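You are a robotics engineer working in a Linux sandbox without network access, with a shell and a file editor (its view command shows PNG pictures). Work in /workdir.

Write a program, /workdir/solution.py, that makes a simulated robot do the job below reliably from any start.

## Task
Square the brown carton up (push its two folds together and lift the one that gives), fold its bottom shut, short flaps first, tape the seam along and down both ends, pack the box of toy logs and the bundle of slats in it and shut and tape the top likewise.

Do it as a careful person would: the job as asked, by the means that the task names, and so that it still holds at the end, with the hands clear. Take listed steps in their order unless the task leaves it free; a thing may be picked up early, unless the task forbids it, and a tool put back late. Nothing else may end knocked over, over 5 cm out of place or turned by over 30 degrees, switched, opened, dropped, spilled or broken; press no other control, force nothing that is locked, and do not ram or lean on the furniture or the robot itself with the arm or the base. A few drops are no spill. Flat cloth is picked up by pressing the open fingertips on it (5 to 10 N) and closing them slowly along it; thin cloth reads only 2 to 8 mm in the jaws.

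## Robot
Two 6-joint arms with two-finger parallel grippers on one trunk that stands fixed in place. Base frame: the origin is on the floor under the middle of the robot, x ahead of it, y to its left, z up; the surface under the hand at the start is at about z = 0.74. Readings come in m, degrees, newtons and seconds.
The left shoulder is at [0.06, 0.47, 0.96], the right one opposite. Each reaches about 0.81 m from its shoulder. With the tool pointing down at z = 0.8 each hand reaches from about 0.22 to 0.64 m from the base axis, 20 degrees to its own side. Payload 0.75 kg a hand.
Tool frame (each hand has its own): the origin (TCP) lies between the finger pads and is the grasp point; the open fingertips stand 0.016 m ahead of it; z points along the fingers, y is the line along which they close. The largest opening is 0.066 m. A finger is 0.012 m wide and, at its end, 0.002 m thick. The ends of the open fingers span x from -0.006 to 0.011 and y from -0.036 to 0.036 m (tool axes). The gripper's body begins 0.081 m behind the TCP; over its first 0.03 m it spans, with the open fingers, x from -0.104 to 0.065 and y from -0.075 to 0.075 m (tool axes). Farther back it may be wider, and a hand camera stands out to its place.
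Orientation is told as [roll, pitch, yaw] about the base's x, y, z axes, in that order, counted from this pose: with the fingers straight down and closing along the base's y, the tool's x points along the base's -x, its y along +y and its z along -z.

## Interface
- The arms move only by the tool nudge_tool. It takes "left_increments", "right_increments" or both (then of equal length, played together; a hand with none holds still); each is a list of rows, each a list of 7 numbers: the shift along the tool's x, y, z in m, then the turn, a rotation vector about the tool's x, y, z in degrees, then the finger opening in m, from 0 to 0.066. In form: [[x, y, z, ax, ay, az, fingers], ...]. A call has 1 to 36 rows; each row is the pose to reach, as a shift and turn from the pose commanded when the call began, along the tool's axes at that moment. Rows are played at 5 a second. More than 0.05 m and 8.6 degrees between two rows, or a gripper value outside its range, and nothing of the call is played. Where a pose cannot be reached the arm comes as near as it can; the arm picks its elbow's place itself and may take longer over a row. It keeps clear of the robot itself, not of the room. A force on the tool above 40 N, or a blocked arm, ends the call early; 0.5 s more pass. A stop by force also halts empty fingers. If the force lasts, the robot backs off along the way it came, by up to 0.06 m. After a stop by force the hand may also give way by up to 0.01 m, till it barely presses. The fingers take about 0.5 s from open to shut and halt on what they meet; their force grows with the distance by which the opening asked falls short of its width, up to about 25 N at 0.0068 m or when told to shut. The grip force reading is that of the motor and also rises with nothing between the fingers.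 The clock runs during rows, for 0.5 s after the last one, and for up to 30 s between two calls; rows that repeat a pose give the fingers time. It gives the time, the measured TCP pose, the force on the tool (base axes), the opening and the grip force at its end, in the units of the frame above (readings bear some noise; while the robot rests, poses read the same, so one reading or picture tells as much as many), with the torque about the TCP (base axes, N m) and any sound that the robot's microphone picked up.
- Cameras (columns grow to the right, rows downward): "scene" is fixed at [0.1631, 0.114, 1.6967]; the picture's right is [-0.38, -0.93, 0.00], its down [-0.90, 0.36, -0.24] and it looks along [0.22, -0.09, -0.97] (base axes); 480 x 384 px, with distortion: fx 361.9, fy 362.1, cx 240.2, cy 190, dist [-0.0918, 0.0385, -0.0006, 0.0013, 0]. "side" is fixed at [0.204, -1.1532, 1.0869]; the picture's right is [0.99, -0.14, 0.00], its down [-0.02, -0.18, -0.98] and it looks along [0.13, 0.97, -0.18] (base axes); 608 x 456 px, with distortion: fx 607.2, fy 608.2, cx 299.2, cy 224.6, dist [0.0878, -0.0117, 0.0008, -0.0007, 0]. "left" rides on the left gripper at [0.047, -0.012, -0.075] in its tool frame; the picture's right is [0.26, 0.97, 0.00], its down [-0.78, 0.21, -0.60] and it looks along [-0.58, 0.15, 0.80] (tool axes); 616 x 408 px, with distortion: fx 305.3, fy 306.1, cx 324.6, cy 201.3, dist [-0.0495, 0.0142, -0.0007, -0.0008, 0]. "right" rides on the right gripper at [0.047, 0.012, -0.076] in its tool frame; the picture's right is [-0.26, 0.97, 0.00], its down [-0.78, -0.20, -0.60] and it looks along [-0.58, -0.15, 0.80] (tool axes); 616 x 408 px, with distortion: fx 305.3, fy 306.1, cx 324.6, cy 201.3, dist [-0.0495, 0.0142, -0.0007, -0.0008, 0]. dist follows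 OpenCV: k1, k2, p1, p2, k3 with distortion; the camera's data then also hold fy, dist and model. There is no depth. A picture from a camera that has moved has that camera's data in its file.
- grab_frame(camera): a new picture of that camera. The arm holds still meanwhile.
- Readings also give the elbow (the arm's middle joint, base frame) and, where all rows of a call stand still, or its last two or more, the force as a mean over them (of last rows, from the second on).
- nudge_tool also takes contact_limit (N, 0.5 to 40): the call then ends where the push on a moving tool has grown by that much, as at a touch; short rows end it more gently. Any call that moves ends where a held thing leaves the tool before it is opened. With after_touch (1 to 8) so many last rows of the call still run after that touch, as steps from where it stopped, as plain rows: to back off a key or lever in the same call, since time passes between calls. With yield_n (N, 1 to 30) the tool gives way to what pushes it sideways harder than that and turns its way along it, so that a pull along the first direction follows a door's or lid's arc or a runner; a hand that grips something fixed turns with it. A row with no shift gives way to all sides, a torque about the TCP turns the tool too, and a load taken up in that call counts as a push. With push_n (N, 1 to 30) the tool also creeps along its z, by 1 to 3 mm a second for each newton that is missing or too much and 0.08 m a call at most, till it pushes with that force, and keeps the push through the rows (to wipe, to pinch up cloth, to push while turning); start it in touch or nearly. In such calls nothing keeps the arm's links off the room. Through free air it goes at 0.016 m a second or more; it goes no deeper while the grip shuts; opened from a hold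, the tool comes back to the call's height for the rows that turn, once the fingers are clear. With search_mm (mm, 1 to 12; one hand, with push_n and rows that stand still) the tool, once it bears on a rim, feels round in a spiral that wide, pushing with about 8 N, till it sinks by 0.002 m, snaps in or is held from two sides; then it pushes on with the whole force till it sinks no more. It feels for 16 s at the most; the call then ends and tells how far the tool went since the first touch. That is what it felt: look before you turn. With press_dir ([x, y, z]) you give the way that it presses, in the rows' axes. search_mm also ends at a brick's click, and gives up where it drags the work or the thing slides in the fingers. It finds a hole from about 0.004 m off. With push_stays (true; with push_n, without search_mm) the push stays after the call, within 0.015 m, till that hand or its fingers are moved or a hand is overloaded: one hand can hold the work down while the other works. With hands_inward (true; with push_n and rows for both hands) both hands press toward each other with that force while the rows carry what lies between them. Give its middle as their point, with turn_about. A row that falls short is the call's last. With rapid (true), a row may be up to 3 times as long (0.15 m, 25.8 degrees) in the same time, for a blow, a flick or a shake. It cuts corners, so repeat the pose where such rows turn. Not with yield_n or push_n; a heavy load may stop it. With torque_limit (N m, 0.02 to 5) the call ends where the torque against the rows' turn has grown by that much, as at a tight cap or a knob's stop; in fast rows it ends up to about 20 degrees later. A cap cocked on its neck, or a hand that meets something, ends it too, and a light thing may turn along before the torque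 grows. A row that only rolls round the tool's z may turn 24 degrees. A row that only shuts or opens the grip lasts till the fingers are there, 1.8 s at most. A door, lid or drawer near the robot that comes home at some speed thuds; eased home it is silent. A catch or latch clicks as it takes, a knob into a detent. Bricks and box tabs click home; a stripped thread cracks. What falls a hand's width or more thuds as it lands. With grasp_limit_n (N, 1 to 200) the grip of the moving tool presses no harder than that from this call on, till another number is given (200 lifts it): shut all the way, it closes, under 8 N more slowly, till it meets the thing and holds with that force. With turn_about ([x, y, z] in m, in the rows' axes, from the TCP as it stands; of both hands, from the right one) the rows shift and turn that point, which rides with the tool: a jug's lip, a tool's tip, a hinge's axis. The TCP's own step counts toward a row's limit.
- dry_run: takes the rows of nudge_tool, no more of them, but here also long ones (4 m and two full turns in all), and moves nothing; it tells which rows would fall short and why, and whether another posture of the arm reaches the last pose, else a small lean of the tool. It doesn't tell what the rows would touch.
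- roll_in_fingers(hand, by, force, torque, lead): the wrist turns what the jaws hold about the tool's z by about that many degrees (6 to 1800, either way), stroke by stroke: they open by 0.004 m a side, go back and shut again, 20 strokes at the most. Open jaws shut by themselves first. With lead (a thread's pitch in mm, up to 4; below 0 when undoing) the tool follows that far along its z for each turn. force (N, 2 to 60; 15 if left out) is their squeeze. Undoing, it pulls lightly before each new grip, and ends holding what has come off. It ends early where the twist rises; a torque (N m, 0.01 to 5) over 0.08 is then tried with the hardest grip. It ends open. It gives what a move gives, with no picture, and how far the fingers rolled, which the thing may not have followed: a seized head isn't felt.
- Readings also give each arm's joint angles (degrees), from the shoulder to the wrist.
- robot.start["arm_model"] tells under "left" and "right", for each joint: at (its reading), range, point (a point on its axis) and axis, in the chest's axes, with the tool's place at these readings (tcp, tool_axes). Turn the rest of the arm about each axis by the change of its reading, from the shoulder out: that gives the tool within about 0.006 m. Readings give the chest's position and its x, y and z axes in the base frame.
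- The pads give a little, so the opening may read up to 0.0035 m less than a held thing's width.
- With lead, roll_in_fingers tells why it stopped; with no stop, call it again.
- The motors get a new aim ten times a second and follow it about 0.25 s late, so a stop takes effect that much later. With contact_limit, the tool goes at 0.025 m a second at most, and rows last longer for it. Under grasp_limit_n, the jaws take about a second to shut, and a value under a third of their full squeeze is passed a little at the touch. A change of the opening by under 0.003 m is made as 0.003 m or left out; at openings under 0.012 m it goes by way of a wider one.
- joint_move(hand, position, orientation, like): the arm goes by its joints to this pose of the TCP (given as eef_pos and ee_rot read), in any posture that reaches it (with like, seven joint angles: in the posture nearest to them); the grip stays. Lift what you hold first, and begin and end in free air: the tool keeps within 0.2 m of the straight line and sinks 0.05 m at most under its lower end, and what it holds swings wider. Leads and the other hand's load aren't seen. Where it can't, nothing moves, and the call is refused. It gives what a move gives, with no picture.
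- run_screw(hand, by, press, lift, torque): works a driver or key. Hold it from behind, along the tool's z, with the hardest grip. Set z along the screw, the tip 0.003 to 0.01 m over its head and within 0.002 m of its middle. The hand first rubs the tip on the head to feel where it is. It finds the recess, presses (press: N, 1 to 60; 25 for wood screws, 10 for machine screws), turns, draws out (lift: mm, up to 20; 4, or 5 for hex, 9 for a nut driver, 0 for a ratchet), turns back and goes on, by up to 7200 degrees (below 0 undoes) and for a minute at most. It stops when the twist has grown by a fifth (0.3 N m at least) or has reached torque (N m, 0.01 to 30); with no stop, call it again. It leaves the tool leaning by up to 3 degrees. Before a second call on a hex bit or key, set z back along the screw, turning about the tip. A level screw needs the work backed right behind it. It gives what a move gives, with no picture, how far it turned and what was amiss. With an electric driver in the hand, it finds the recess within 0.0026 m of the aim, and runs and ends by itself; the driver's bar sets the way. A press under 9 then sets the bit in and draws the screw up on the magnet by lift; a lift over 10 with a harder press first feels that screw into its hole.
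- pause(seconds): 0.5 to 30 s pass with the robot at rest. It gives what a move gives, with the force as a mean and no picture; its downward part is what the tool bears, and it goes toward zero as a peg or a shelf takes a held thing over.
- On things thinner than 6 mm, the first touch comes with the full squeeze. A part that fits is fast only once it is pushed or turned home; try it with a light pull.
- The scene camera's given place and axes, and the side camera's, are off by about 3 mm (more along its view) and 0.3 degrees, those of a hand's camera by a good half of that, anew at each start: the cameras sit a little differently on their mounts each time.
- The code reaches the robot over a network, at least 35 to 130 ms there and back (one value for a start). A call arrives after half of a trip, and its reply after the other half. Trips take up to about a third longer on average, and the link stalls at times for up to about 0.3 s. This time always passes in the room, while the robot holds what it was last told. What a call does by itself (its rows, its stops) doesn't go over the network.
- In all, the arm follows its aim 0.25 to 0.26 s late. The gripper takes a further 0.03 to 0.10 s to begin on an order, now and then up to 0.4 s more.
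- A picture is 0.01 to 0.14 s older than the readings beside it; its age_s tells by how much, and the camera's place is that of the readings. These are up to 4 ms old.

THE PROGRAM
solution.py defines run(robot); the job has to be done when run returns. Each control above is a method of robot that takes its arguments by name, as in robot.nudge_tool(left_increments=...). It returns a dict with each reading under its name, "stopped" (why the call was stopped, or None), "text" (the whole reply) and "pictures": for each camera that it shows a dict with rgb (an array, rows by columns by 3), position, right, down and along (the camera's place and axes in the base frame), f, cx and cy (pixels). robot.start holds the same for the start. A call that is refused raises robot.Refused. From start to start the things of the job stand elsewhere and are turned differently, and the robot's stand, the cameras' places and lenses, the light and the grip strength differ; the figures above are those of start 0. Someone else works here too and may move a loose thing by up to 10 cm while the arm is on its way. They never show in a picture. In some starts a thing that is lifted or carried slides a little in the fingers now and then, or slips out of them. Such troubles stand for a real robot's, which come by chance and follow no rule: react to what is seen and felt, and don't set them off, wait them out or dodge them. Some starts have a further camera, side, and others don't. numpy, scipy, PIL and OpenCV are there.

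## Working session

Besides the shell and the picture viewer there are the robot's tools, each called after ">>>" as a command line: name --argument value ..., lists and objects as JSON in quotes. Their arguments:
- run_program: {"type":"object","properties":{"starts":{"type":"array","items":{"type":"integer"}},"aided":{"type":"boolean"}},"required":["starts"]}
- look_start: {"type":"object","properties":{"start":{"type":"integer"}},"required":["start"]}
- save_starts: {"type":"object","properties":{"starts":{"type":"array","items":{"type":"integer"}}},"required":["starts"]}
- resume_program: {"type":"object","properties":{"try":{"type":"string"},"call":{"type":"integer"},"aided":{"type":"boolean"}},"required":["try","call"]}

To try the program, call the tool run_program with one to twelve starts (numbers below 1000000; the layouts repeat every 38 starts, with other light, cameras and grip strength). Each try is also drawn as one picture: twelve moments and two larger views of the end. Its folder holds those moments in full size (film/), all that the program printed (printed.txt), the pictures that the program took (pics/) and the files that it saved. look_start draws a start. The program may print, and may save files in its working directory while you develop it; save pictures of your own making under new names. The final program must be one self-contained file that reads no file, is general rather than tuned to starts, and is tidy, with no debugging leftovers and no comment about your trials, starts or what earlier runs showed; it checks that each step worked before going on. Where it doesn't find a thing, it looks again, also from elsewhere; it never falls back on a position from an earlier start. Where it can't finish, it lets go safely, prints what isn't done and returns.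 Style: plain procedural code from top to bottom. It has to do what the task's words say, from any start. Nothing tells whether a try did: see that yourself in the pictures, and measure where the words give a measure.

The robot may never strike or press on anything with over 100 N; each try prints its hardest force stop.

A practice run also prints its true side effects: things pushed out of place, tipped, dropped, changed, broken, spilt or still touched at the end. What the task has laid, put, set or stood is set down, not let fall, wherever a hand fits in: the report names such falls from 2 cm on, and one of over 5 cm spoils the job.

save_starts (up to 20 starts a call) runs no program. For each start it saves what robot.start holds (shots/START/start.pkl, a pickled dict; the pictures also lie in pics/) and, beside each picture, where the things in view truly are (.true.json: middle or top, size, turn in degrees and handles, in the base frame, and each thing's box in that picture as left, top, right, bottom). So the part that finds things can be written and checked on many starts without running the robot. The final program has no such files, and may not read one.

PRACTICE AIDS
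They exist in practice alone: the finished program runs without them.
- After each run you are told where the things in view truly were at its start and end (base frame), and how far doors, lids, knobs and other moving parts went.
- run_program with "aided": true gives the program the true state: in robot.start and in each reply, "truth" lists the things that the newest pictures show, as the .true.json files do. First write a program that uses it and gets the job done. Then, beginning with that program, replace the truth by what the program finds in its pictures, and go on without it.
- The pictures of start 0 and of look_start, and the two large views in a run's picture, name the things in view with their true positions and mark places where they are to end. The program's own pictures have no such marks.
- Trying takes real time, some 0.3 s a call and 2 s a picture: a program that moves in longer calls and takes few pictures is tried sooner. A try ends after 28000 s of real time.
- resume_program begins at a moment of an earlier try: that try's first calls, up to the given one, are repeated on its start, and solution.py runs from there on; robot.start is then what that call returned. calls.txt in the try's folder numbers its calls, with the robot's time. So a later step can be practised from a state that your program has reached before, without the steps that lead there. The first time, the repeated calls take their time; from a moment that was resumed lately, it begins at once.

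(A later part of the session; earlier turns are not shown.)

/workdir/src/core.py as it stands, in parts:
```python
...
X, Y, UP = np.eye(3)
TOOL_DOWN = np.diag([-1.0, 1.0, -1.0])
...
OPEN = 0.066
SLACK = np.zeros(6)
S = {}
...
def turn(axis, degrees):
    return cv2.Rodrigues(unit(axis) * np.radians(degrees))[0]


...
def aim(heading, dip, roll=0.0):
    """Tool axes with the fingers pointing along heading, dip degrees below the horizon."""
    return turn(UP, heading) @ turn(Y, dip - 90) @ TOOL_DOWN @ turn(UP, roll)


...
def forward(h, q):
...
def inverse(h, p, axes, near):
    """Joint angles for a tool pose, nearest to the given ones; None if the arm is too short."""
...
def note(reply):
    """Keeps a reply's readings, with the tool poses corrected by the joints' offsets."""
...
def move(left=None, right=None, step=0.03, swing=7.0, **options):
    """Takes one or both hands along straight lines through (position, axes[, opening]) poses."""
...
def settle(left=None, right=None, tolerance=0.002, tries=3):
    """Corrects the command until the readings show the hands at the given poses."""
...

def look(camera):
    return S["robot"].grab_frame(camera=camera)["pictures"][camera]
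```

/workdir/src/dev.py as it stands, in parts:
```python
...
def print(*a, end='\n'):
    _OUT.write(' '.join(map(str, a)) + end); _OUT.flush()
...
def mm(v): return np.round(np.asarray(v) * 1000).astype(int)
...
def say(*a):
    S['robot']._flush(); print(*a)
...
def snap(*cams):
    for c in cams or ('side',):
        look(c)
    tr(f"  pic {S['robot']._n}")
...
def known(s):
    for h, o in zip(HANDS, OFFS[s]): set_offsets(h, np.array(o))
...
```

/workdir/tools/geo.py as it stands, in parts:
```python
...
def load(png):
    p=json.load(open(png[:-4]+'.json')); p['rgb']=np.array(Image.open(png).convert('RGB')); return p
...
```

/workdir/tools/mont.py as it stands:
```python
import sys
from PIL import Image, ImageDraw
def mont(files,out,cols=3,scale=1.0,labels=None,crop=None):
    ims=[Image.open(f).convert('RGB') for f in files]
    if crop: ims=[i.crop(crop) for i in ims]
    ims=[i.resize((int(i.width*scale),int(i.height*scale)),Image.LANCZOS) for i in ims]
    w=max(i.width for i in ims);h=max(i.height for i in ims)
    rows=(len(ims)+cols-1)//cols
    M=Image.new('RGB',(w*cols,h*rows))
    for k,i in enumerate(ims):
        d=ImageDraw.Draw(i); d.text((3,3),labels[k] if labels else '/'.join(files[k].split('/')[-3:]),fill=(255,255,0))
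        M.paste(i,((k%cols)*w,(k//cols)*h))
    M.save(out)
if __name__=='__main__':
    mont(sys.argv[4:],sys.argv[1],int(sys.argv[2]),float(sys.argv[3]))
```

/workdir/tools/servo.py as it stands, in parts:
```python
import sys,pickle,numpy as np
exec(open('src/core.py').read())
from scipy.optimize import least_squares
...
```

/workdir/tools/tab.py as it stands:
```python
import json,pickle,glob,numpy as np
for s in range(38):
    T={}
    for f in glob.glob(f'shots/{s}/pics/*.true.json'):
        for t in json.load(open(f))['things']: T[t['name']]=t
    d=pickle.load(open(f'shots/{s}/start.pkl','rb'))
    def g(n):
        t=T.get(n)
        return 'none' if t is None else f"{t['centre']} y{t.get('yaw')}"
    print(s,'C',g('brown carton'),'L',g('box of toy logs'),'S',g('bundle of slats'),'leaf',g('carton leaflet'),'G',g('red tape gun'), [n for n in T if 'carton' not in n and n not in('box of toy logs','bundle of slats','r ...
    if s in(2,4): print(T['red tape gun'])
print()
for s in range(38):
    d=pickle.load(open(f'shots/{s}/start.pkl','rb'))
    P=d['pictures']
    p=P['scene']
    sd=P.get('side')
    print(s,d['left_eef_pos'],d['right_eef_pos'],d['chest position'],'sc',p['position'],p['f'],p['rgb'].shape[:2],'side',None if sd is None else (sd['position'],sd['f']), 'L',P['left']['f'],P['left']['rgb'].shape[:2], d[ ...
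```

```bash
cd /workdir; cat src/dev.py; cat tools/build.py; cat tools/show.py; cat tools/geo.py; cat exp/e3.py; python3 tools/tab.py | head -45
```

```text
import json as _js, pickle as _pk, base64 as _b64, copy as _copy, traceback as _tb
np.set_printoptions(precision=4, suppress=True, linewidth=200)
_LOG = []
_OUT = open('log.txt', 'w')
def print(*a, end='\n'):
    _OUT.write(' '.join(map(str, a)) + end); _OUT.flush()
TRUTH = {}
def mm(v): return np.round(np.asarray(v) * 1000).astype(int)
class _Proxy:
    def __init__(s, robot, n0):
        s._r = robot; s._n = n0; s.start = robot.start; s.Refused = robot.Refused; s._pend = None
        s._truth(robot.start)
    def _truth(s, r):
        if 'truth' in r:
            TRUTH['_new'] = [t['name'] for t in r['truth']]
            for t in r['truth']: TRUTH[t['name']] = t
    def _snap(s):
        if _LOG: _LOG[-1]['S'] = _copy.deepcopy({k: v for k, v in S.items() if k != 'robot' and not k.startswith('_')})
    def _flush(s):
        if s._pend is None: return
        n, name, kw, r = s._pend; s._pend = None
        o = f"#{n} t{r['time_s']:.0f}"
        for h in HANDS:
            if h + '_increments' in kw or kw.get('hand') == h or name == 'pause':
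                p = S['at'][h][0]
                o += f" | {h[0]} {mm(p)} e{mm(p-S['cmd'][h][0])} a{gap(S['at'][h],S['cmd'][h])[1]:.1f} F{np.round(r[h+'_ft_force']).astype(int)} w{r[h+'_gripper_width']*1000:.1f}"
        known = ('time_s', 'left_', 'right_', 'chest', 'left joints', 'right joints', 'stops so far')
        ex = [l for l in r['text'].split('\n') if not l.startswith(known)]
        print(o.replace('  ', ' ').replace('[ ', '['), *ex)
    def __getattr__(s, name):
        def f(**kw):
            s._snap(); s._flush()
            s._n += 1
            r = getattr(s._r, name)(**kw)
            s._truth(r)
            for c, pc in r.get('pictures', {}).items():
                cv2.imwrite(f'p{s._n:04d}_{c}.png', pc['rgb'][..., ::-1])
                _js.dump({k: (np.asarray(v).tolist()) for k, v in pc.items() if k != 'rgb'}, open(f'p{s._n:04d}_{c}.json', 'w'))
            _LOG.append(dict(n=s._n, name=name, kw=kw, reply={k: v for k, v in r.items() if k not in ('pictures',)}))
            if 'time_s' in r: s._pend = (s._n, name, kw, r)
            return r
        return f
def say(*a):
    S['robot']._flush(); print(*a)
def tr(tag=''):
    o = tag + ' '
    sh = {'front': 'F', 'back': 'B', 'left': 'L', 'right': 'R', 'bottom': 'b', 'top': 't', 'wall': 'w', 'flap': ''}
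    for n in sorted(TRUTH.get('_new', []), key=lambda n: n.split()[-2:][::-1] + n.split()[2:3]):
        t = TRUTH[n]
        if 'now' in t and n.startswith('brown'): o += ''.join(sh[w] for w in n.split()[2:]) + f"={t['now']:.0f} "
    for n in ('brown carton', 'red tape gun'):
        if n in TRUTH.get('_new', []):
            t = TRUTH[n]; o += f"| {n[-6:]} {t['centre']} y{t['yaw']} t{t['tilt']} "
    say(o)
def snap(*cams):
    for c in cams or ('side',):
        look(c)
    tr(f"  pic {S['robot']._n}")
def run(robot):
    px = _Proxy(robot, _RESUME[0] if _RESUME else 0)
    try:
        if _RESUME:
            S.update(_pk.loads(_b64.b64decode(_RESUME[1]))); S['robot'] = px
        else:
            begin(px)
        experiment()
    except Exception:
        px._flush(); print(_tb.format_exc())
    finally:
        px._snap(); px._flush()
        _pk.dump(_LOG, open('log.pkl', 'wb'))
OFFS = {2: ([0.08,0.19,-0.11,0.01,-0.07,2.12], [1.21,0.06,0.32,-4.25,-0.16,-0.96]),
        4: ([-1.57,-0.16,0.01,4.88,-0.73,-1.43], [-0.9,0.17,-0.2,1.37,0.14,2.24]),
        23: ([-0.01,-0.15,0.35,1.36,-0.97,1.38], [0.68,0.05,0.16,-3.13,1.49,-1.79])}
def known(s):
    for h, o in zip(HANDS, OFFS[s]): set_offsets(h, np.array(o))
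def tip(p, R, *g): return (np.array(p) - 0.016 * R[:, 2], R, *g)
import sys,pickle,base64,glob,os
# build.py exp.py [try call]
src=''.join(open(f).read() for f in open('src/parts').read().split())
res='None'
if len(sys.argv)>2:
    d=glob.glob(f'runs/{int(sys.argv[2]):03d}_*')[0] if sys.argv[2].isdigit() else 'runs/'+sys.argv[2]
    L=pickle.load(open(d+'/log.pkl','rb'))
    n=int(sys.argv[3]) if len(sys.argv)>3 else L[-1]['n']
    e=[x for x in L if x['n']==n][0]
    res=repr((n,base64.b64encode(pickle.dumps(e['S'])).decode()))
    print('resume',os.path.basename(d),n)
open('solution.py','w').write(src+f'_RESUME={res}\n'+open('src/dev.py').read()+open(sys.argv[1]).read())
compile(open('solution.py').read(),'solution.py','exec')
import sys,glob,os
sys.path.insert(0,os.path.dirname(__file__))
from mont import mont
# show.py run [cols scale] [first last] [cam]
d=glob.glob(f'runs/{int(sys.argv[1]):03d}_*')[0]
cols=int(sys.argv[2]) if len(sys.argv)>2 else 3; sc=float(sys.argv[3]) if len(sys.argv)>3 else 0.8
a,b=(int(sys.argv[4]),int(sys.argv[5])) if len(sys.argv)>5 else (0,99999)
cam=sys.argv[6] if len(sys.argv)>6 else '*'
fs=[f for f in sorted(glob.glob(d+f'/p[0-9]*_{cam}.png')) if a<=int(os.path.basename(f)[1:5])<=b]
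crop=tuple(map(int,sys.argv[7].split(','))) if len(sys.argv)>7 else None
mont(fs,'v/a.png',cols,sc,[os.path.basename(f)[1:-4] for f in fs],crop)
import numpy as np, cv2, json, pickle
from PIL import Image
def load(png):
    p=json.load(open(png[:-4]+'.json')); p['rgb']=np.array(Image.open(png).convert('RGB')); return p
def project(p,P):
    P=np.asarray(P,float); d=P-np.array(p['position'])
    x=d@np.array(p['right']);y=d@np.array(p['down']);z=d@np.array(p['along'])
    zz=np.where(z>1e-3,z,np.nan)
    x=x/zz;y=y/zz
    k1,k2,p1,p2,k3=p.get('dist',[0]*5)
    r2=x*x+y*y; k=1+k1*r2+k2*r2**2+k3*r2**3
    xd=x*k+2*p1*x*y+p2*(r2+2*x*x); yd=y*k+p1*(r2+2*y*y)+2*p2*x*y
    return np.stack([p['f']*xd+p['cx'],p.get('fy',p['f'])*yd+p['cy']],-1)
def ray(p,uv):
    uv=np.asarray(uv,float).reshape(-1,1,2)
    K=np.array([[p['f'],0,p['cx']],[0,p.get('fy',p['f']),p['cy']],[0,0,1]])
    n=cv2.undistortPoints(uv,K,np.array(p.get('dist',[0]*5),float)).reshape(-1,2)
    return n[:,:1]*np.array(p['right'])+n[:,1:]*np.array(p['down'])+np.array(p['along'])
def onplane(p,uv,z):
    r=ray(p,uv); o=np.array(p['position']); return o+r*((z-o[2])/r[:,2:])
def ortho(p,z=0.745,x0=0.1,x1=0.9,y0=-0.7,y1=0.45,res=0.002,grid=True):
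    xs=np.arange(x1,x0,-res); ys=np.arange(y1,y0,-res)
    X,Y=np.meshgrid(xs,ys,indexing='ij')
    uv=project(p,np.stack([X,Y,np.full_like(X,z)],-1)).astype(np.float32)
    uv=np.nan_to_num(uv,nan=-1)
    im=cv2.remap(p['rgb'],uv[...,0],uv[...,1],cv2.INTER_CUBIC)
    if grid:
        for x in np.arange(np.ceil(x0*10)/10,x1,0.1):
            for y in np.arange(np.ceil(y0*10)/10,y1,0.1):
                cv2.drawMarker(im,(int(round((y1-y)/res)),int(round((x1-x)/res))),(255,255,0) if abs(y)>1e-6 else (0,255,255),cv2.MARKER_CROSS,5)
    return im
def experiment():
    rng=np.random.default_rng(2)
    for k in range(60):
        g={}
        for h in HANDS:
            s=-SIDE[h]
            for t in range(1000):
                if k%3==0:
                    p=np.array([rng.uniform(0.30,0.5),s*rng.uniform(0.13,0.36),rng.uniform(0.9,1.0)])
                    R=aim(-s*rng.uniform(0,90),rng.uniform(30,90),rng.uniform(-70,70))
                else:
                    p=S['cmd'][h][0]+rng.normal(size=3)*(0.012 if k%3==1 else 0.003); R=S['cmd'][h][1]
                try:
                    rows=plan_rows(h,[(*between(S['cmd'][h],(p,R),t),OPEN) for t in np.linspace(0.1,1,10)])
                    if min(r[0][4] for r in rows)>20: break
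                except Unfinished: pass
            g[h]=(p,R)
        move(step=0.04,**g)
        if k%10==9: note(S['robot'].pause(seconds=1))
    for h in HANDS:
        p,R=np.array([0.38,-SIDE[h]*0.22,0.95]),aim(0,80)
        note(S['robot'].joint_move(hand=h,position=list(p),orientation=list(Rot.from_matrix(R@TOOL_DOWN).as_euler('xyz',degrees=True))))
        S['sent'][h]=S['cmd'][h]=(p,R); S['goal'][h]=inverse(h,p,R,S['joints'][h])
    for k in range(4):
        move(**{h:(S['cmd'][h][0]+rng.normal(size=3)*0.02,None) for h in HANDS})
0 C [0.377, -0.025, 0.742] y-85.0 L [0.342, 0.185, 0.761] y74.0 S [0.563, 0.203, 0.755] y174.0 leaf [0.663, -0.061, 0.873] y-84.0 G none []
1 C [0.351, -0.058, 0.742] y-84.0 L [0.373, 0.138, 0.761] y-25.0 S [0.55, 0.123, 0.755] y-3.0 leaf [0.702, -0.135, 0.873] y-85.0 G none []
2 C [0.437, -0.01, 0.742] y-90.0 L [0.446, 0.238, 0.761] y2.0 S [0.542, 0.18, 0.755] y0.0 leaf [0.741, -0.08, 0.873] y-90.0 G [0.456, -0.364, 0.769] y0.0 []
{'name': 'red tape gun', 'centre': [0.456, -0.364, 0.769], 'size': [0.307, 0.125, 0.058], 'yaw': 0.0, 'tilt': 0, 'foot_top_z': [0.74, 0.798], 'handles': [[0.362, -0.382, 0.769]]}
3 C [0.437, -0.06, 0.742] y-90.0 L [0.33, 0.129, 0.761] y106.0 S [0.581, 0.163, 0.755] y-160.0 leaf none G none []
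4 C [0.465, -0.077, 0.742] y-105.0 L [0.419, 0.133, 0.761] y-147.0 S [0.667, 0.146, 0.755] y178.0 leaf [0.741, -0.13, 0.873] y-90.0 G [0.462, -0.408, 0.769] y-1.0 []
{'name': 'red tape gun', 'centre': [0.462, -0.408, 0.769], 'size': [0.307, 0.125, 0.058], 'yaw': -1.0, 'tilt': 0, 'foot_top_z': [0.74, 0.798], 'handles': [[0.368, -0.424, 0.769]]}
5 C [0.414, -0.074, 0.742] y-90.0 L [0.32, 0.132, 0.761] y108.0 S [0.465, 0.156, 0.755] y-12.0 leaf none G [0.442, -0.448, 0.769] y11.0 []
6 C [0.366, -0.028, 0.742] y-83.0 L [0.338, 0.179, 0.761] y-152.0 S [0.58, 0.22, 0.755] y-156.0 leaf [0.616, -0.067, 0.873] y-92.0 G [0.464, -0.397, 0.769] y-1.0 []
7 C [0.453, -0.109, 0.742] y-101.0 L [0.344, 0.132, 0.761] y112.0 S [0.537, 0.12, 0.755] y-79.0 leaf none G [0.506, -0.455, 0.769] y3.0 []
8 C [0.39, -0.014, 0.742] y-91.0 L [0.619, 0.177, 0.761] y2.0 S [0.558, -0.003, 0.755] y-79.0 leaf [0.741, -0.13, 0.873] y-90.0 G [0.456, -0.414, 0.769] y0.0 []
9 C [0.47, -0.034, 0.742] y-83.0 L [0.404, 0.237, 0.761] y0.0 S [0.434, 0.17, 0.755] y3.0 leaf [0.715, -0.038, 0.873] y-84.0 G [0.435, -0.359, 0.769] y-8.0 []
10 C [0.487, -0.06, 0.742] y-90.0 L [0.408, 0.164, 0.761] y-151.0 S [0.603, 0.158, 0.755] y6.0 leaf none G none []
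11 C none L [0.345, 0.126, 0.761] y167.0 S [0.512, 0.115, 0.755] y-60.0 leaf none G none ['packing scale tare button', 'packing scale']
12 C [0.437, -0.06, 0.742] y-90.0 L [0.308, 0.143, 0.761] y113.0 S [0.601, 0.161, 0.755] y-162.0 leaf none G [0.456, -0.414, 0.769] y0.0 ['packing scale tare button', 'packing scale']
13 C [0.422, -0.073, 0.742] y-79.0 L [0.394, 0.123, 0.761] y-18.0 S [0.588, 0.141, 0.755] y-156.0 leaf none G [0.521, -0.423, 0.769] y-2.0 []
14 C none L [0.338, 0.101, 0.761] y156.0 S [0.568, 0.156, 0.755] y167.0 leaf none G [0.456, -0.414, 0.769] y0.0 ['packing scale tare button', 'packing scale']
15 C [0.37, 0.005, 0.742] y-63.0 L [0.375, 0.195, 0.761] y173.0 S [0.575, 0.217, 0.755] y176.0 leaf [0.685, -0.037, 0.873] y-85.0 G none []
16 C [0.379, -0.05, 0.742] y-91.0 L [0.38, 0.14, 0.761] y64.0 S [0.563, 0.175, 0.755] y-4.0 leaf [0.668, -0.151, 0.873] y-91.0 G [0.46, -0.455, 0.769] y2.0 []
17 C [0.366, -0.071, 0.742] y-60.0 L [0.345, 0.134, 0.761] y147.0 S [0.504, 0.153, 0.755] y151.0 leaf none G [0.463, -0.435, 0.769] y10.0 []
18 C [0.428, -0.045, 0.742] y-117.0 L [0.351, 0.155, 0.761] y-19.0 S [0.51, 0.15, 0.755] y-150.0 leaf none G none []
19 C [0.445, -0.086, 0.742] y-76.0 L [0.338, 0.125, 0.761] y75.0 S [0.486, 0.12, 0.755] y-25.0 leaf [0.748, -0.158, 0.873] y-90.0 G [0.445, -0.442, 0.769] y-2.0 []
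20 C [0.474, -0.014, 0.742] y-107.0 L [0.428, 0.179, 0.761] y10.0 S [0.567, 0.25, 0.755] y0.0 leaf none G none []
21 C [0.409, -0.095, 0.742] y-112.0 L [0.324, 0.134, 0.761] y106.0 S [0.511, 0.116, 0.755] y173.0 leaf none G [0.457, -0.418, 0.769] y-5.0 []
22 C [0.394, -0.119, 0.742] y-85.0 L [0.373, 0.108, 0.761] y23.0 S [0.569, 0.15, 0.755] y-1.0 leaf none G [0.471, -0.444, 0.769] y6.0 []
23 C [0.459, 0.027, 0.742] y-85.0 L [0.336, 0.201, 0.761] y15.0 S [0.505, 0.199, 0.755] y-165.0 leaf [0.73, 0.004, 0.873] y-91.0 G [0.466, -0.391, 0.769] y4.0 []
24 C [0.437, -0.06, 0.742] y-90.0 L [0.316, 0.128, 0.761] y1.0 S [0.542, 0.13, 0.755] y0.0 leaf none G [0.456, -0.414, 0.769] y0.0 []
25 C none L [0.33, 0.11, 0.761] y14.0 S [0.51, 0.156, 0.755] y17.0 leaf [0.745, -0.126, 0.873] y-91.0 G [0.433, -0.442, 0.769] y-3.0 []
26 C [0.437, -0.06, 0.742] y-90.0 L [0.389, 0.152, 0.761] y-119.0 S [0.561, 0.147, 0.755] y-42.0 leaf none G none ['packing scale tare button', 'packing scale']
27 C [0.371, -0.078, 0.742] y-92.0 L [0.414, 0.138, 0.761] y-17.0 S [0.581, 0.147, 0.755] y-163.0 leaf none G [0.438, -0.444, 0.769] y13.0 []
28 C [0.379, -0.077, 0.742] y-91.0 L [0.391, 0.114, 0.761] y5.0 S [0.544, 0.119, 0.755] y-123.0 leaf none G [0.523, -0.456, 0.769] y3.0 []
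29 C none L [0.479, 0.252, 0.761] y-80.0 S [0.576, 0.104, 0.755] y-83.0 leaf [0.736, -0.011, 0.873] y-86.0 G [0.449, -0.348, 0.769] y-2.0 []
30 C [0.47, -0.003, 0.742] y-104.0 L [0.34, 0.246, 0.761] y-84.0 S [0.508, 0.219, 0.755] y123.0 leaf none G [0.432, -0.353, 0.769] y2.0 []
31 C [0.437, -0.06, 0.742] y-90.0 L [0.367, 0.13, 0.761] y0.0 S [0.522, 0.156, 0.755] y6.0 leaf none G [0.456, -0.415, 0.769] y0.0 []
32 C none L [0.397, 0.136, 0.761] y109.0 S [0.575, 0.123, 0.755] y-20.0 leaf none G none ['packing scale tare button', 'packing scale', 'notepad', 'right finishing bench drawer']
33 C [0.422, -0.094, 0.742] y-111.0 L [0.444, 0.103, 0.761] y157.0 S [0.643, 0.16, 0.755] y32.0 leaf none G [0.443, -0.438, 0.769] y-6.0 []
34 C [0.448, -0.068, 0.742] y-91.0 L [0.335, 0.148, 0.761] y7.0 S [0.499, 0.132, 0.755] y35.0 leaf none G none []
35 C [0.416, -0.083, 0.742] y-85.0 L [0.415, 0.152, 0.761] y-59.0 S [0.637, 0.129, 0.755] y51.0 leaf none G [0.455, -0.425, 0.769] y1.0 []
36 C [0.437, 0.04, 0.742] y-90.0 L [0.388, 0.241, 0.761] y-43.0 S [0.554, 0.267, 0.755] y-27.0 leaf none G none []
37 C none L [0.383, 0.118, 0.761] y106.0 S [0.518, 0.118, 0.755] y33.0 leaf none G none ['packing scale tare button', 'packing scale']

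0 [0.4004, 0.2435, 1.0094] [0.3377, -0.1056, 0.9795] [0.0001, 0.0002, 0.96] sc [0.1631 0.114  1.6967] 361.9 (384, 480) side (array([ 0.204 , -1.1532,  1.0869]), 607.2) L 305.3 (408, 616) [0.06, 0.47, 0.0]
1 [0.3156, 0.1613, 1.0668] [0.3131, -0.1665, 1.0549] [-0.0001, 0.0002, 0.96] sc [0.1877 0.0399 1.7274] 357.3 (384, 480) side (array([ 0.2227, -0.8259,  1.2198]), 548.3) L 305.3 (408, 616) [0.06, 0.47, 0.0]
2 [0.3558, 0.2199, 1.057] [0.3485, -0.0577, 1.0094] [-0.0, -0.0002, 0.9601] sc [0.6205 0.2132 1.6722] 450.2 (384, 480) side (array([0.218 , 0.764 , 1.1601]), 607.2) L 305.3 (408, 616) [0.06, 0.47, 0.0]
3 [0.3676, 0.2004, 1.0458] [0.271, -0.1034, 1.0679] [0.0002, 0.0, 0.96] sc [0.2312 0.0769 1.7249] 319.6 (384, 480) side (array([-0.0032, -1.1492,  1.13  ]), 607.2) L 305.3 (408, 616) [0.06, 0.47, 0.0]
```

View /workdir/start0/pics/000_scene.png

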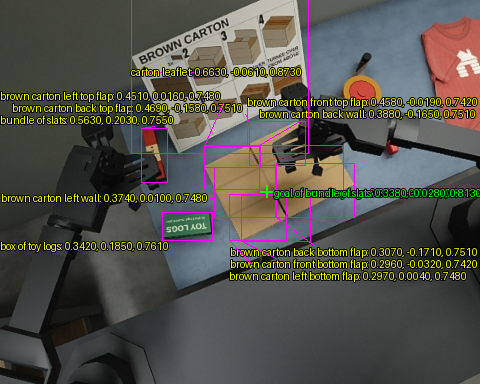

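```bash
cd /workdir; ls exp runs shots/2 shots/2/pics; cat exp/e2.py; cat shots/2/pics/*scene*.true.json | python3 -c "
import json,sys
d=json.load(sys.stdin)
for t in (d if isinstance(d,list) else d.values()): print(t)"
```

```text
exp:
e1.py
e2.py
e3.py

runs:
003_start2
004_start2
005_start2
006_start2
006_start23
006_start4
007_start2
007_start23

shots/2:
pics
start.pkl

shots/2/pics:
000_left.json
000_left.png
000_left.true.json
000_right.json
000_right.png
000_right.true.json
000_scene.json
000_scene.png
000_scene.true.json
000_side.json
000_side.png
000_side.true.json
import sys
def campose(h,p,target,roll):
    # tool axes so that the camera looks at target (aim above the picture's middle)
    v=unit(np.array(target)-p)
    hd=np.degrees(np.arctan2(v[1],v[0])); dip=-np.degrees(np.arcsin(v[2]))
    R=aim(hd,dip)@turn(UP,roll)
    a=unit([-0.45,0.12 if h=='left' else -0.12,0.88])
    q=Rot.align_vectors([[0,0,1.]],[a])[0].as_matrix()
    return R@q
def experiment():
    rng=np.random.default_rng(1)
    c=np.array([0.70,-0.08,0.86])
    for k in range(22):
        g={}
        for h,s in (('left',1),('right',-1)):
            p=np.array([rng.uniform(0.30,0.48),s*rng.uniform(0.12,0.33)-(0.0 if s>0 else 0.03),rng.uniform(0.88,1.08)])
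            roll=rng.uniform(-100,100) if k%2 else rng.uniform(-25,25)
            if abs(roll)>40: p[2]=max(p[2],0.95)
            g[h]=(p,campose(h,p,c,roll))
        move(step=0.045,swing=8.4,**g)
        look('left');look('right')
        if k%5==4:
            d=rng.normal(size=3); d=unit(d)*0.03; t=turn(rng.normal(size=3),8)
            for sg in(1,-1):
                move(**{h:[(g[h][0]+sg*d,(t if sg>0 else t.T)@g[h][1]),g[h]] for h in HANDS})
                look('left');look('right')
0.0
[{'name': 'brown carton', 'centre': [0.437, -0.01, 0.742], 'size': [0.21, 0.091, 0.004], 'yaw': -90.0, 'tilt': 0, 'foot_top_z': [0.74, 0.743]}, {'name': 'box of toy logs', 'centre': [0.446, 0.238, 0.761], 'size': [0.125, 0.052, 0.042], 'yaw': 2.0, 'tilt': 0, 'foot_top_z': [0.74, 0.782], 'box': [287, 281, 357, 341]}, {'name': 'brown carton inside', 'top': [0.397, -0.01, 0.813], 'size': [0.198, 0.128], 'yaw': -90.0}, {'name': 'bundle of slats', 'centre': [0.542, 0.18, 0.755], 'size': [0.15, 0.032, 0.03], 'yaw': 0.0, 'tilt': 0, 'foot_top_z': [0.74, 0.77], 'box': [228, 285, 301, 341]}, {'name': 'brown carton front bottom flap', 'centre': [0.356, -0.01, 0.742], 'handles': [[0.328, 0.024, 0.742]], 'moves': 'turns', 'axis': [0.0, 1.0, 0.0], 'pivot': [0.391, -0.01, 0.742], 'now': 0.0, 'shut_open': [90.0, 0.0], 'box': [265, 170, 328, 237]}, {'name': 'brown carton left bottom flap', 'centre': [0.36, 0.025, 0.748], 'handles': [[0.332, 0.003, 0.749]], 'moves': 'turns', 'axis': [0.0, -1.0, 0.03], 'pivot': [0.395, 0.025, 0.748], 'now': 0.0, 'shut_open': [90.0, 0.0], 'box': [265, 171, 327, 238]}, {'name': 'brown carton back bottom flap', 'centre': [0.356, -0.15, 0.751], 'handles': [[0.328, -0.184, 0.751]], 'moves': 'turns', 'axis': [0.0, -1.0, 0.0], 'pivot': [0.391, -0.15, 0.751], 'now': 0.0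, 'shut_open': [90.0, 0.0], 'box': [216, 106, 291, 184]}, {'name': 'brown carton left wall', 'centre': [0.437, 0.025, 0.748], 'moves': 'turns', 'axis': [-1.0, 0.0, 0.0], 'pivot': [0.437, -0.045, 0.749], 'now': 2.0, 'shut_open': [90.0, 0.0], 'box': [232, 187, 301, 261]}, {'name': 'brown carton back wall', 'centre': [0.437, -0.15, 0.751], 'moves': 'turns', 'axis': [-1.0, 0.0, 0.0], 'pivot': [0.437, -0.255, 0.749], 'now': 178.0, 'shut_open': [90.0, 0.0], 'box': [180, 114, 266, 208]}, {'name': 'brown carton left top flap', 'centre': [0.514, 0.025, 0.748], 'handles': [[0.542, 0.025, 0.748]], 'moves': 'turns', 'axis': [0.0, 1.0, -0.03], 'pivot': [0.479, 0.025, 0.748], 'now': 0.0, 'shut_open': [90.0, 0.0], 'box': [204, 207, 267, 278]}, {'name': 'brown carton front top flap', 'centre': [0.518, -0.01, 0.742], 'handles': [[0.546, -0.01, 0.742]], 'moves': 'turns', 'axis': [0.0, -1.0, 0.0], 'pivot': [0.483, -0.01, 0.742], 'now': 0.0, 'shut_open': [90.0, 0.0], 'box': [186, 200, 263, 280]}, {'name': 'brown carton back top flap', 'centre': [0.518, -0.15, 0.751], 'handles': [[0.546, -0.15, 0.751]], 'moves': 'turns', 'axis': [0.0, 1.0, 0.0], 'pivot': [0.483, -0.15, 0.751], 'now': 0.0, 'shut_open': [90.0, 0.0], 'box': [155, 134, 228, 223]}, {'name': 'red tape gun', 'centre': [0.456, -0.364, 0.769], 'size': [0.307, 0.125, 0.058], 'yaw': 0.0, 'tilt': 0, 'foot_top_z': [0.74, 0.798], 'handles': [[0.362, -0.382, 0.769]], 'box': [95, 48, 220, 125]}, {'name': 'carton leaflet', 'centre': [0.741, -0.08, 0.873], 'size': [0.42, 0.193, 0.265], 'yaw': -90.0, 'tilt': 0, 'foot_top_z': [0.74, 1.005], 'box': [-7, 138, 208, 374]}]
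```

```bash
cd /workdir; python3 - <<'E'
s=open('src/core.py').read()
s=s.replace("SLACK = np.zeros(6)","SLACK = np.array([0.1, 0.65, 0.35, 0.12, 0.12, 0.15])")
s=s.replace('''def look(camera):''','''def jump(h, p, axes, like=None):
    """Takes a hand to a pose by its joints, which also fixes where its command lies."""
    q = inverse(h, p, axes, S["joints"][h] if like is None else like)
    sent = forward(h, q - S["offset"][h])
    note(S["robot"].joint_move(hand=h, position=sent[0].tolist(), like=np.insert(q, 2, 0).tolist(),
                               orientation=Rot.from_matrix(sent[1] @ TOOL_DOWN).as_euler("xyz", degrees=True).tolist()))
    S["sent"][h], S["cmd"][h], S["goal"][h], S["lead"][h] = sent, (p, axes), q, np.zeros(6)


def look(camera):''')
open('src/core.py','w').write(s)
E
cat >> src/dev.py <<'E'
def at(point, R, local, *g): return (np.array(point, float) - R @ np.array(local, float), R, *g)
def where(h, local): return S['at'][h][0] + S['at'][h][1] @ np.array(local, float)
E
cat > exp/e4.py <<'E'
def experiment():
    known(2)
    c=np.array([0.437,-0.01,0.74])
    RL=aim(-90,75); RR=turn(X,20)@TOOL_DOWN
    TL=(0.011,0,0.016); TR=(0.003,-0.034,0.016)
    pl=c+Y*(0.105+0.03); pr=c-Y*(0.245+0.018)
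    jump('left',*at(pl+UP*0.15,RL,TL)); jump('right',*at(pr+UP*0.15,RR,TR))
    g=dict(left=at(pl+UP*0.02,RL,TL),right=at(pr+UP*0.02,RR,TR))
    move(**g); settle(**g); snap('side')
    for h,p,R,T in (('left',pl,RL,TL),('right',pr,RR,TR)):
        move(**{h:(S['cmd'][h][0]-UP*0.024,None)},step=0.004)
        say(h,mm(where(h,T)))
    snap('side','right','left')
    move(left=(S['cmd']['left'][0]-Y*0.018,None),right=(S['cmd']['right'][0]+Y*0.018,None),step=0.005)
    say(mm(where('left',TL)),mm(where('right',TR)))
    snap('side')
    for k in range(3):
        move(right=(S['cmd']['right'][0]+Y*0.005,None),step=0.005)
        say(mm(where('left',TL)),mm(where('right',TR)))
    snap('side','right')
    p0=S['cmd']['right'][0].copy()
    for a in (10,20,35,50,70,90):
        d=0.14*np.array([0,1-np.cos(np.radians(a)),np.sin(np.radians(a))])
        move(right=(p0+d-UP*0.008*a/90,None),step=0.006)
        say(a,mm(where('left',TL)),mm(where('right',TR)))
        snap('side')
E
python3 tools/build.py exp/e4.py
```

```text
(no output)
```

>>> run_program --starts '[2]' --aided true

```text
start 2: the program ran to its end; ended at 27 s after 31 calls; force stops 1, the hardest at 40 N; side effects: order carton left is still touched; order carton right is still touched; order carton back is still touched; picture: runs/008_start2/film.png
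truly, at the start (base frame, m): brown carton middle [0.437, -0.01, 0.742], turned -90.0 degrees; box of toy logs middle [0.446, 0.238, 0.761], turned 2.0 degrees; brown carton inside top [0.397, -0.01, 0.813], turned -90.0 degrees; bundle of slats middle [0.542, 0.18, 0.755], turned 0.0 degrees; brown carton front bottom flap middle [0.356, -0.01, 0.742], turned to 0.0 degrees (shut 90.0, open 0.0); brown carton left bottom flap middle [0.36, 0.025, 0.748], turned to 0.0 degrees (shut 90.0, open 0.0); brown carton back bottom flap middle [0.356, -0.15, 0.751], turned to 0.0 degrees (shut 90.0, open 0.0); brown carton left wall middle [0.437, 0.025, 0.748], turned to 2.0 degrees (shut 90.0, open 0.0); brown carton back wall middle [0.437, -0.15, 0.751], turned to 178.0 degrees (shut 90.0, open 0.0); brown carton left top flap middle [0.514, 0.025, 0.748], turned to 0.0 degrees (shut 90.0, open 0.0); brown carton front top flap middle [0.518, -0.01, 0.742], turned to 0.0 degrees (shut 90.0, open 0.0); brown carton back top flap middle [0.518, -0.15, 0.751], turned to 0.0 degrees (shut 90.0, open 0.0); red tape gun middle [0.456, -0.364, 0.769], turned 0.0 degrees; carton leaflet middle [0.741, -0.08, 0.873], turned -90.0 degrees
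truly, at the end (base frame, m): brown carton middle [0.454, 0.026, 0.811], turned -84.0 degrees; box of toy logs middle [0.446, 0.238, 0.761], turned 2.0 degrees; brown carton inside top [0.41, 0.069, 0.864], turned -84.0 degrees; bundle of slats middle [0.542, 0.18, 0.755], turned 0.0 degrees; brown carton back wall middle [0.464, -0.072, 0.91], turned to 178.0 degrees (shut 90.0, open 0.0); brown carton left wall middle [0.451, 0.057, 0.792], turned to 2.0 degrees (shut 90.0, open 0.0); brown carton right bottom flap middle [0.39, -0.11, 0.928], turned to -0.0 degrees (shut 90.0, open 0.0); brown carton back top flap middle [0.545, -0.064, 0.909], turned to 0.0 degrees (shut 90.0, open 0.0); brown carton back bottom flap middle [0.383, -0.08, 0.91], turned to 0.0 degrees (shut 90.0, open 0.0); brown carton left top flap middle [0.528, 0.064, 0.792], turned to 0.0 degrees (shut 90.0, open 0.0); brown carton left bottom flap middle [0.374, 0.049, 0.792], turned to 0.0 degrees (shut 90.0, open 0.0); brown carton front top flap middle [0.535, 0.034, 0.81], turned to -0.0 degrees (shut 90.0, open 0.0); brown carton front bottom flap middle [0.373, 0.018, 0.811], turned to 0.1 degrees (shut 90.0, open 0.0); carton leaflet middle [0.741, -0.08, 0.873], turned -90.0 degrees; red tape gun middle [0.456, -0.365, 0.769], turned 0.0 degrees
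truly, parts that move: brown carton front bottom flap turns from 90 (shut) to 0 (open) degrees: 0 at the start, 0 to 0.1 on the way, 0.1 at the end; brown carton left bottom flap turns from 90 (shut) to 0 (open) degrees: 0 at the start, 0 to 0 on the way, 0 at the end; brown carton back bottom flap turns from 90 (shut) to 0 (open) degrees: 0 at the start, 0 to 0 on the way, 0 at the end; brown carton left wall turns from 90 (shut) to 0 (open) degrees: 2 at the start, 2 to 2.1 on the way, 2 at the end; brown carton back wall turns from 90 (shut) to 0 (open) degrees: 178 at the start, 178 to 178 on the way, 178 at the end; brown carton left top flap turns from 90 (shut) to 0 (open) degrees: 0 at the start, 0 to 0 on the way, 0 at the end; brown carton front top flap turns from 90 (shut) to 0 (open) degrees: 0 at the start, 0 to 0 on the way, -0 at the end; brown carton back top flap turns from 90 (shut) to 0 (open) degrees: 0 at the start, 0 to 0 on the way, 0 at the end
```

```bash
cd /workdir; cat runs/008*/log.txt; python3 tools/show.py 8 4 0.65
```

```text
#1 t2 | l [432 122 901] e[-5 3 -7] a1.5 F[-8 8 -1] w66.1
#2 t4 | r [438 -247 899] e[-2  0 -17] a2.6 F[11 4 -1] w66.1
#3 t5 | l [433 122 770] e[-4 3 -8] a1.2 F[2 -2 3] w66.1 | r [436 -249 780] e[-4 -2 -7] a1.0 F[1 2 3] w66.1
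#4 t6 | l [434 121 770] e[-7  5 -16] a2.2 F[-1 1 -3] w66.1 | r [440 -248 782] e[-4 -3 -10] a1.6 F[-4 -2 -3] w66.1
#5 t7 | l [438 118 774] e[-6  5 -19] a2.3 F[2 0 -4] w66.1 | r [438 -246 782] e[-6 -3 -15] a2.0 F[8 3 -5] w66.1
#6 t8 | l [437 117 780] e[-6  3 -18] a2.0 F[8 -8 -4] w66.1 | r [438 -247 785] e[-7 -3 -15] a2.4 F[4 2 -7] w66.1
  pic 7 Bb=0 Fb=0 Lb=0 Bt=0 Ft=0 Lt=0 Bw=178 Lw=2 | carton [0.437, -0.01, 0.742] y-90.0 t0 | pe gun [0.456, -0.364, 0.769] y0.0 t0 
#8 t10 | l [437 118 763] e[-5  4 -10] a1.4 F[0 1 4] w66.1
left [438 124 744]
#9 t12 | r [442 -244 773] e[-4 0 -4] a0.7 F[2 2 6] w65.5
right [ 439 -270  746]
  pic 12 Bb=0 Fb=0 Lb=0 Bt=0 Ft=0 Lt=0 Rt=-0 Bw=178 Lw=2 | carton [0.437, -0.01, 0.742] y-90.0 t0 | pe gun [0.456, -0.365, 0.769] y0.0 t0 
#13 t13 | l [439 101 762] e[-4  5 -11] a1.5 F[-9 8 2] w66.1 | r [441 -230 768] e[-5 -4 -9] a1.3 F[-8 -5 2] w66.1
[439 107 744] [ 438 -256  741]
  pic 14 Bb=0 Fb=0 Lb=0 Bt=0 Ft=0 Lt=0 Rt=-0 Bw=178 Lw=2 | carton [0.437, -0.008, 0.742] y-90.0 t0 | pe gun [0.456, -0.365, 0.769] y0.0 t0 
#15 t14 | r [442 -228 768] e[-4 -8 -9] a1.4 F[-7 -8 4] w66.1
[439 107 744] [ 439 -255  741]
#16 t15 | r [443 -227 767] e[-3 -11 -10] a1.4 F[-8 -12  5] w66.1
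[439 108 744] [ 440 -253  740]
#17 t16 | r [446 -225 766] e[0 -14 -10] a1.7 F[-9 -13  4] w66.1
[440 109 744] [ 443 -252  740]
  pic 19 Bb=0 Fb=0 Lb=0 Bt=0 Ft=0 Lt=0 Bw=178 Lw=2 | carton [0.439, -0.005, 0.742] y-89.0 t0 | pe gun [0.456, -0.365, 0.769] y0.0 t0 
#20 t17 | r [443 -224 780] e[-3 -16 -20] a3.0 F[0 -11 -6] w66.1
10 [440 109 744] [ 439 -251  754]
  pic 21 Bb=0 Fb=0 Lb=0 Bt=0 Ft=0 Lt=0 Bw=178 Lw=2 | carton [0.438, -0.004, 0.746] y-90.0 t2 | pe gun [0.456, -0.365, 0.769] y0.0 t0 
#22 t19 | r [445 -222 802] e[-1 -20 -21] a3.0 F[-1 -12 -5] w66.1
20 [441 110 744] [ 442 -249  776]
  pic 23 Bb=0 Fb=0 Lb=0 Bt=0 Ft=0 Lt=0 Bw=178 Lw=2 | carton [0.439, -0.003, 0.753] y-90.0 t6 | pe gun [0.456, -0.365, 0.769] y0.0 t0 
#24 t20 | r [452 -214 835] e[6 -28 -19] a3.4 F[0 -19 -2] w66.1
35 [442 113 744] [ 448 -241  809]
  pic 25 Bb=0 Fb=0 Lb=0 Bt=0 Ft=-0 Lt=0 Bw=178 Lw=2 | carton [0.442, 0.001, 0.762] y-89.0 t11 | pe gun [0.456, -0.365, 0.769] y0.0 t0 
#26 t22 | r [459 -197 863] e[14 -37 -17] a3.7 F[-1 -26  2] w66.1
50 [446 118 744] [ 456 -225  838]
  pic 27 Bb=0 Fb=0 Lb=0 Bt=0 Ft=-0 Lt=0 Bw=178 Lw=2 | carton [0.447, 0.008, 0.773] y-88.0 t17 | pe gun [0.456, -0.365, 0.769] y0.0 t0 
#28 t25 | r [452 -133 896] e[6 -14 -6] a1.4 F[-11 -17  6] w66.1
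70 [444 110 745] [ 449 -159  870]
  pic 29 Bb=0 Fb=0 Lb=0 Bt=0 Ft=-0 Lt=0 Bw=178 Lw=2 | carton [0.446, 0.014, 0.801] y-87.0 t34 | pe gun [0.456, -0.365, 0.769] y0.0 t0 
#30 t27 | r [469 -100 924] e[0 0 -1] a0.0 F[6 3 3] w66.1 stopped in row 9 (right hand): the force on the tool passed its limit at 40 N (the readings are from after the stop); the commanded pose is now the measured one
90 [449 117 745] [ 467 -126  897]
  pic 31 Bb=0 Fb=0 Lb=0 Bt=0 Ft=-0 Lt=0 Bw=178 Lw=2 | carton [0.454, 0.026, 0.811] y-84.0 t41 | pe gun [0.456, -0.365, 0.769] y0.0 t0 
```

View /workdir/v/a.png

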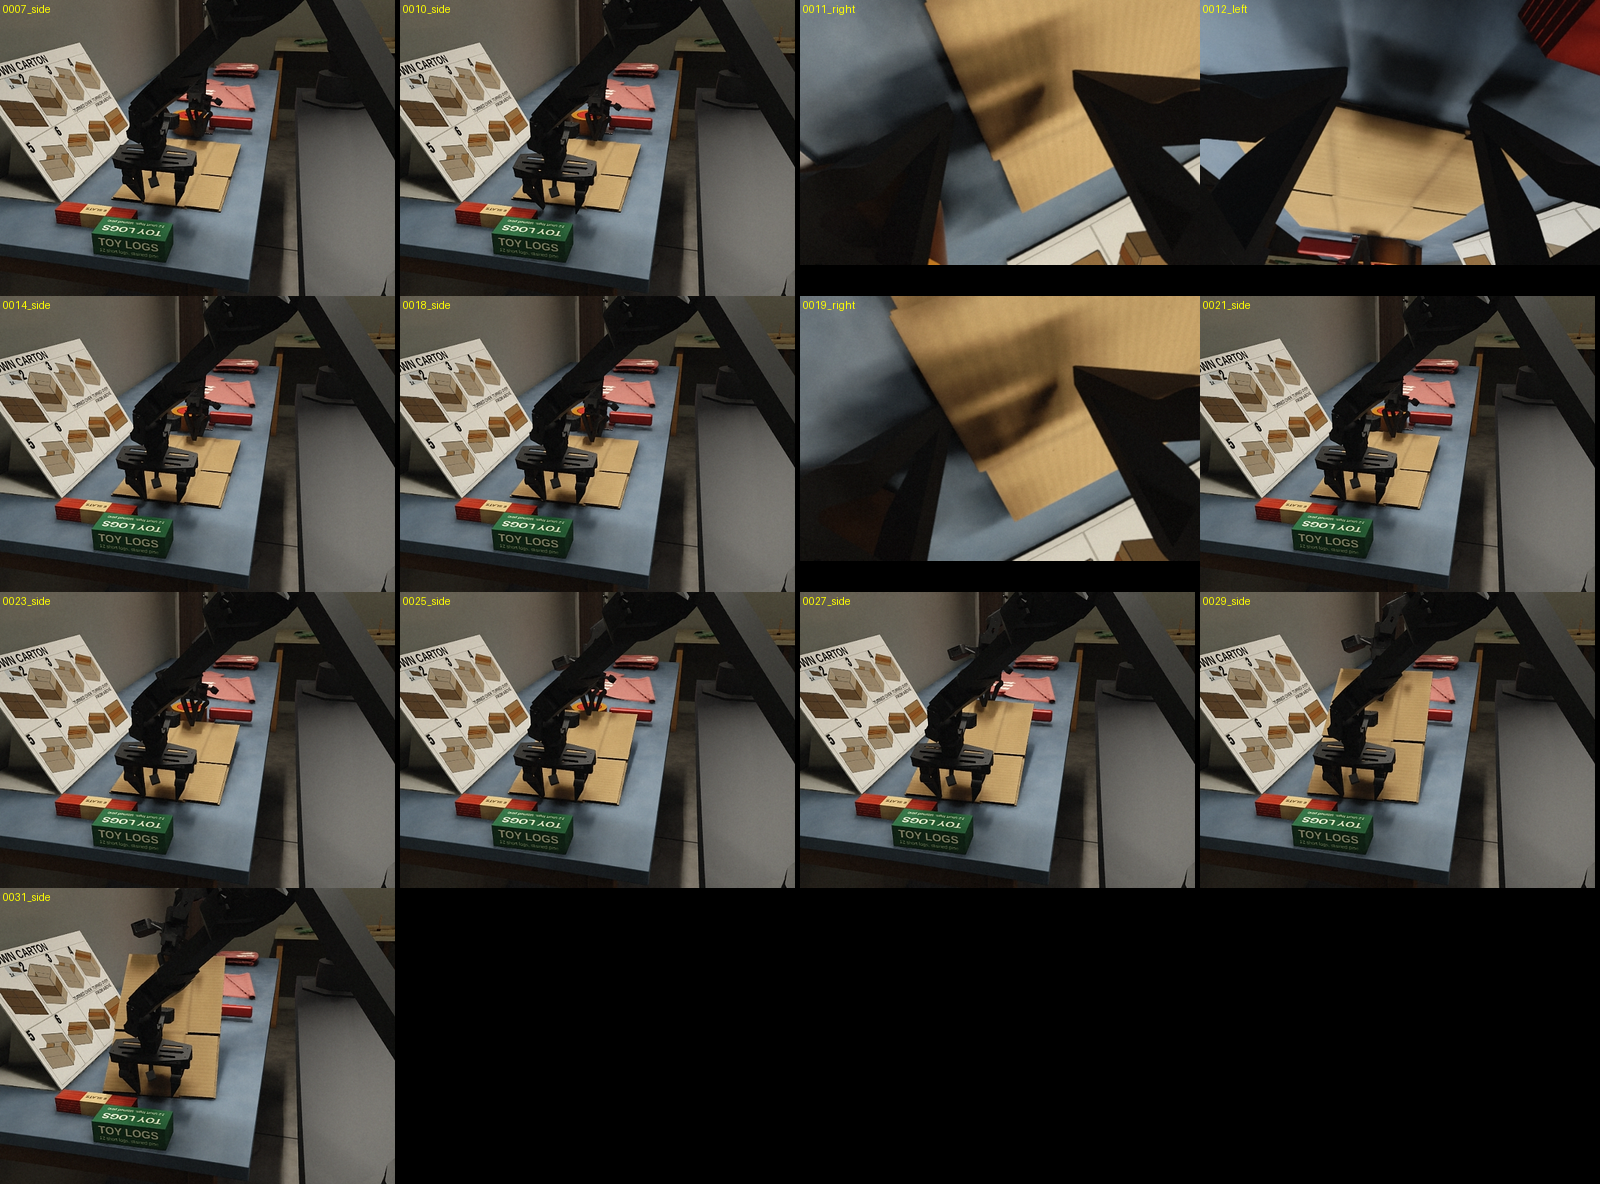

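```bash
cd /workdir; python3 - <<'E'
import cv2,numpy as np
a=cv2.imread('runs/008_start2/p0012_left.png')[90:260,180:480]
b=cv2.imread('runs/008_start2/p0031_side.png')[90:340,170:370]
g=lambda x:(255*(x/255.)**0.5).astype(np.uint8)
a=cv2.resize(g(a),None,fx=3,fy=3,interpolation=cv2.INTER_CUBIC); b=cv2.resize(g(b),None,fx=3,fy=3,interpolation=cv2.INTER_CUBIC)
o=np.zeros((750,1500,3),np.uint8);o[:a.shape[0],:900]=a;o[:,900:]=b
cv2.imwrite('v/a.png',o)
E
```

```text
(no output)
```

View /workdir/v/a.png

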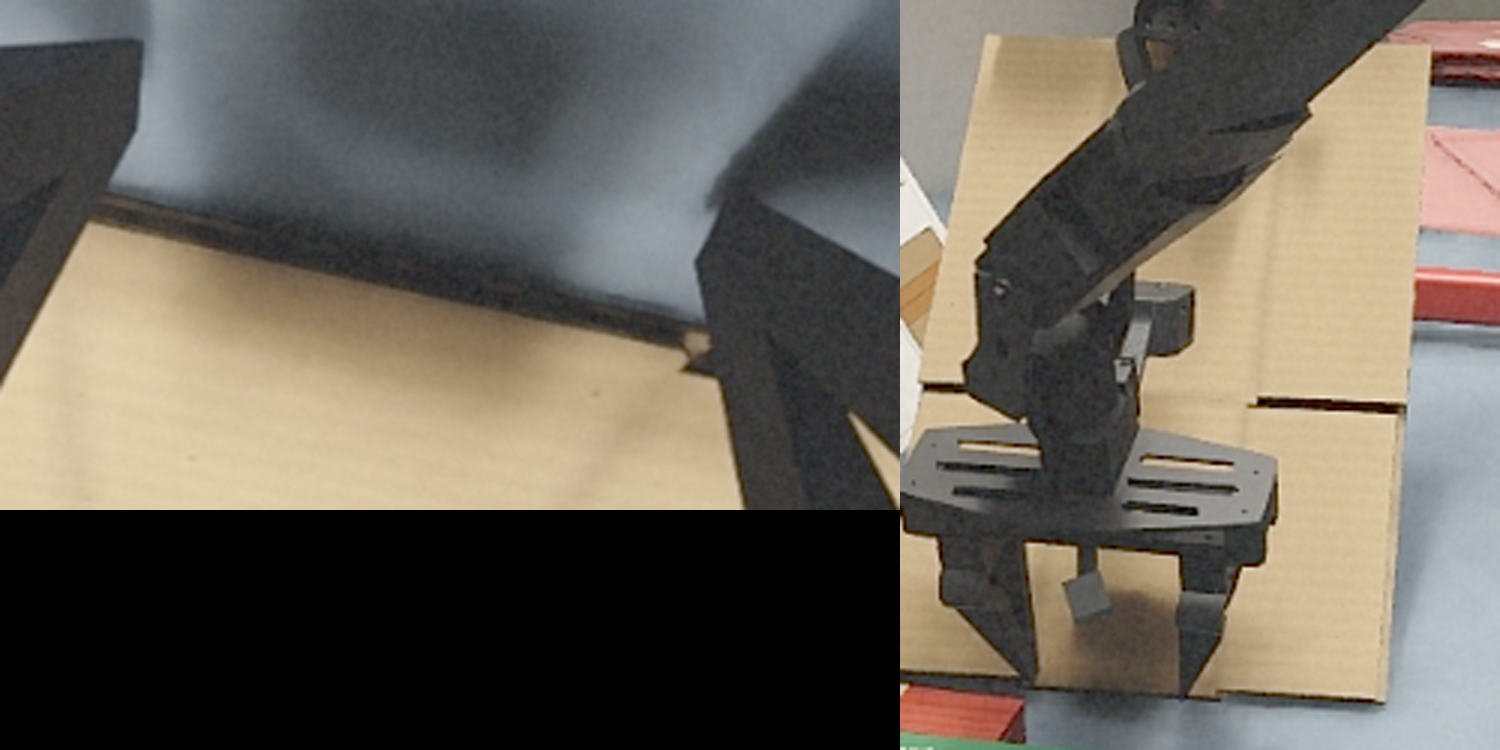

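```bash
cd /workdir; sed -i 's/f"={t\[.now.\]:.0f} "/f"={t[chr(110)+chr(111)+chr(119)]:g} "/' src/dev.py; grep -n "chr(110" src/dev.py; cat > exp/e5.py <<'E'
def experiment():
    TL=(0.011,0,0.016); TR=(0.003,-0.034,0.016)
    for k in range(7):
        r=move(right=(S['cmd']['right'][0]+Y*0.005,None),left=(S['cmd']['left'][0]-Y*0.004,None),step=0.003)
        say(mm(where('left',TL)),mm(where('right',TR)))
        snap('side')
        if r['stopped']: break
    snap('left','right')
E
python3 tools/build.py exp/e5.py 8 21
```

```text
50:        if 'now' in t and n.startswith('brown'): o += ''.join(sh[w] for w in n.split()[2:]) + f"={t[chr(110)+chr(111)+chr(119)]:g} "
resume 008_start2 21
```

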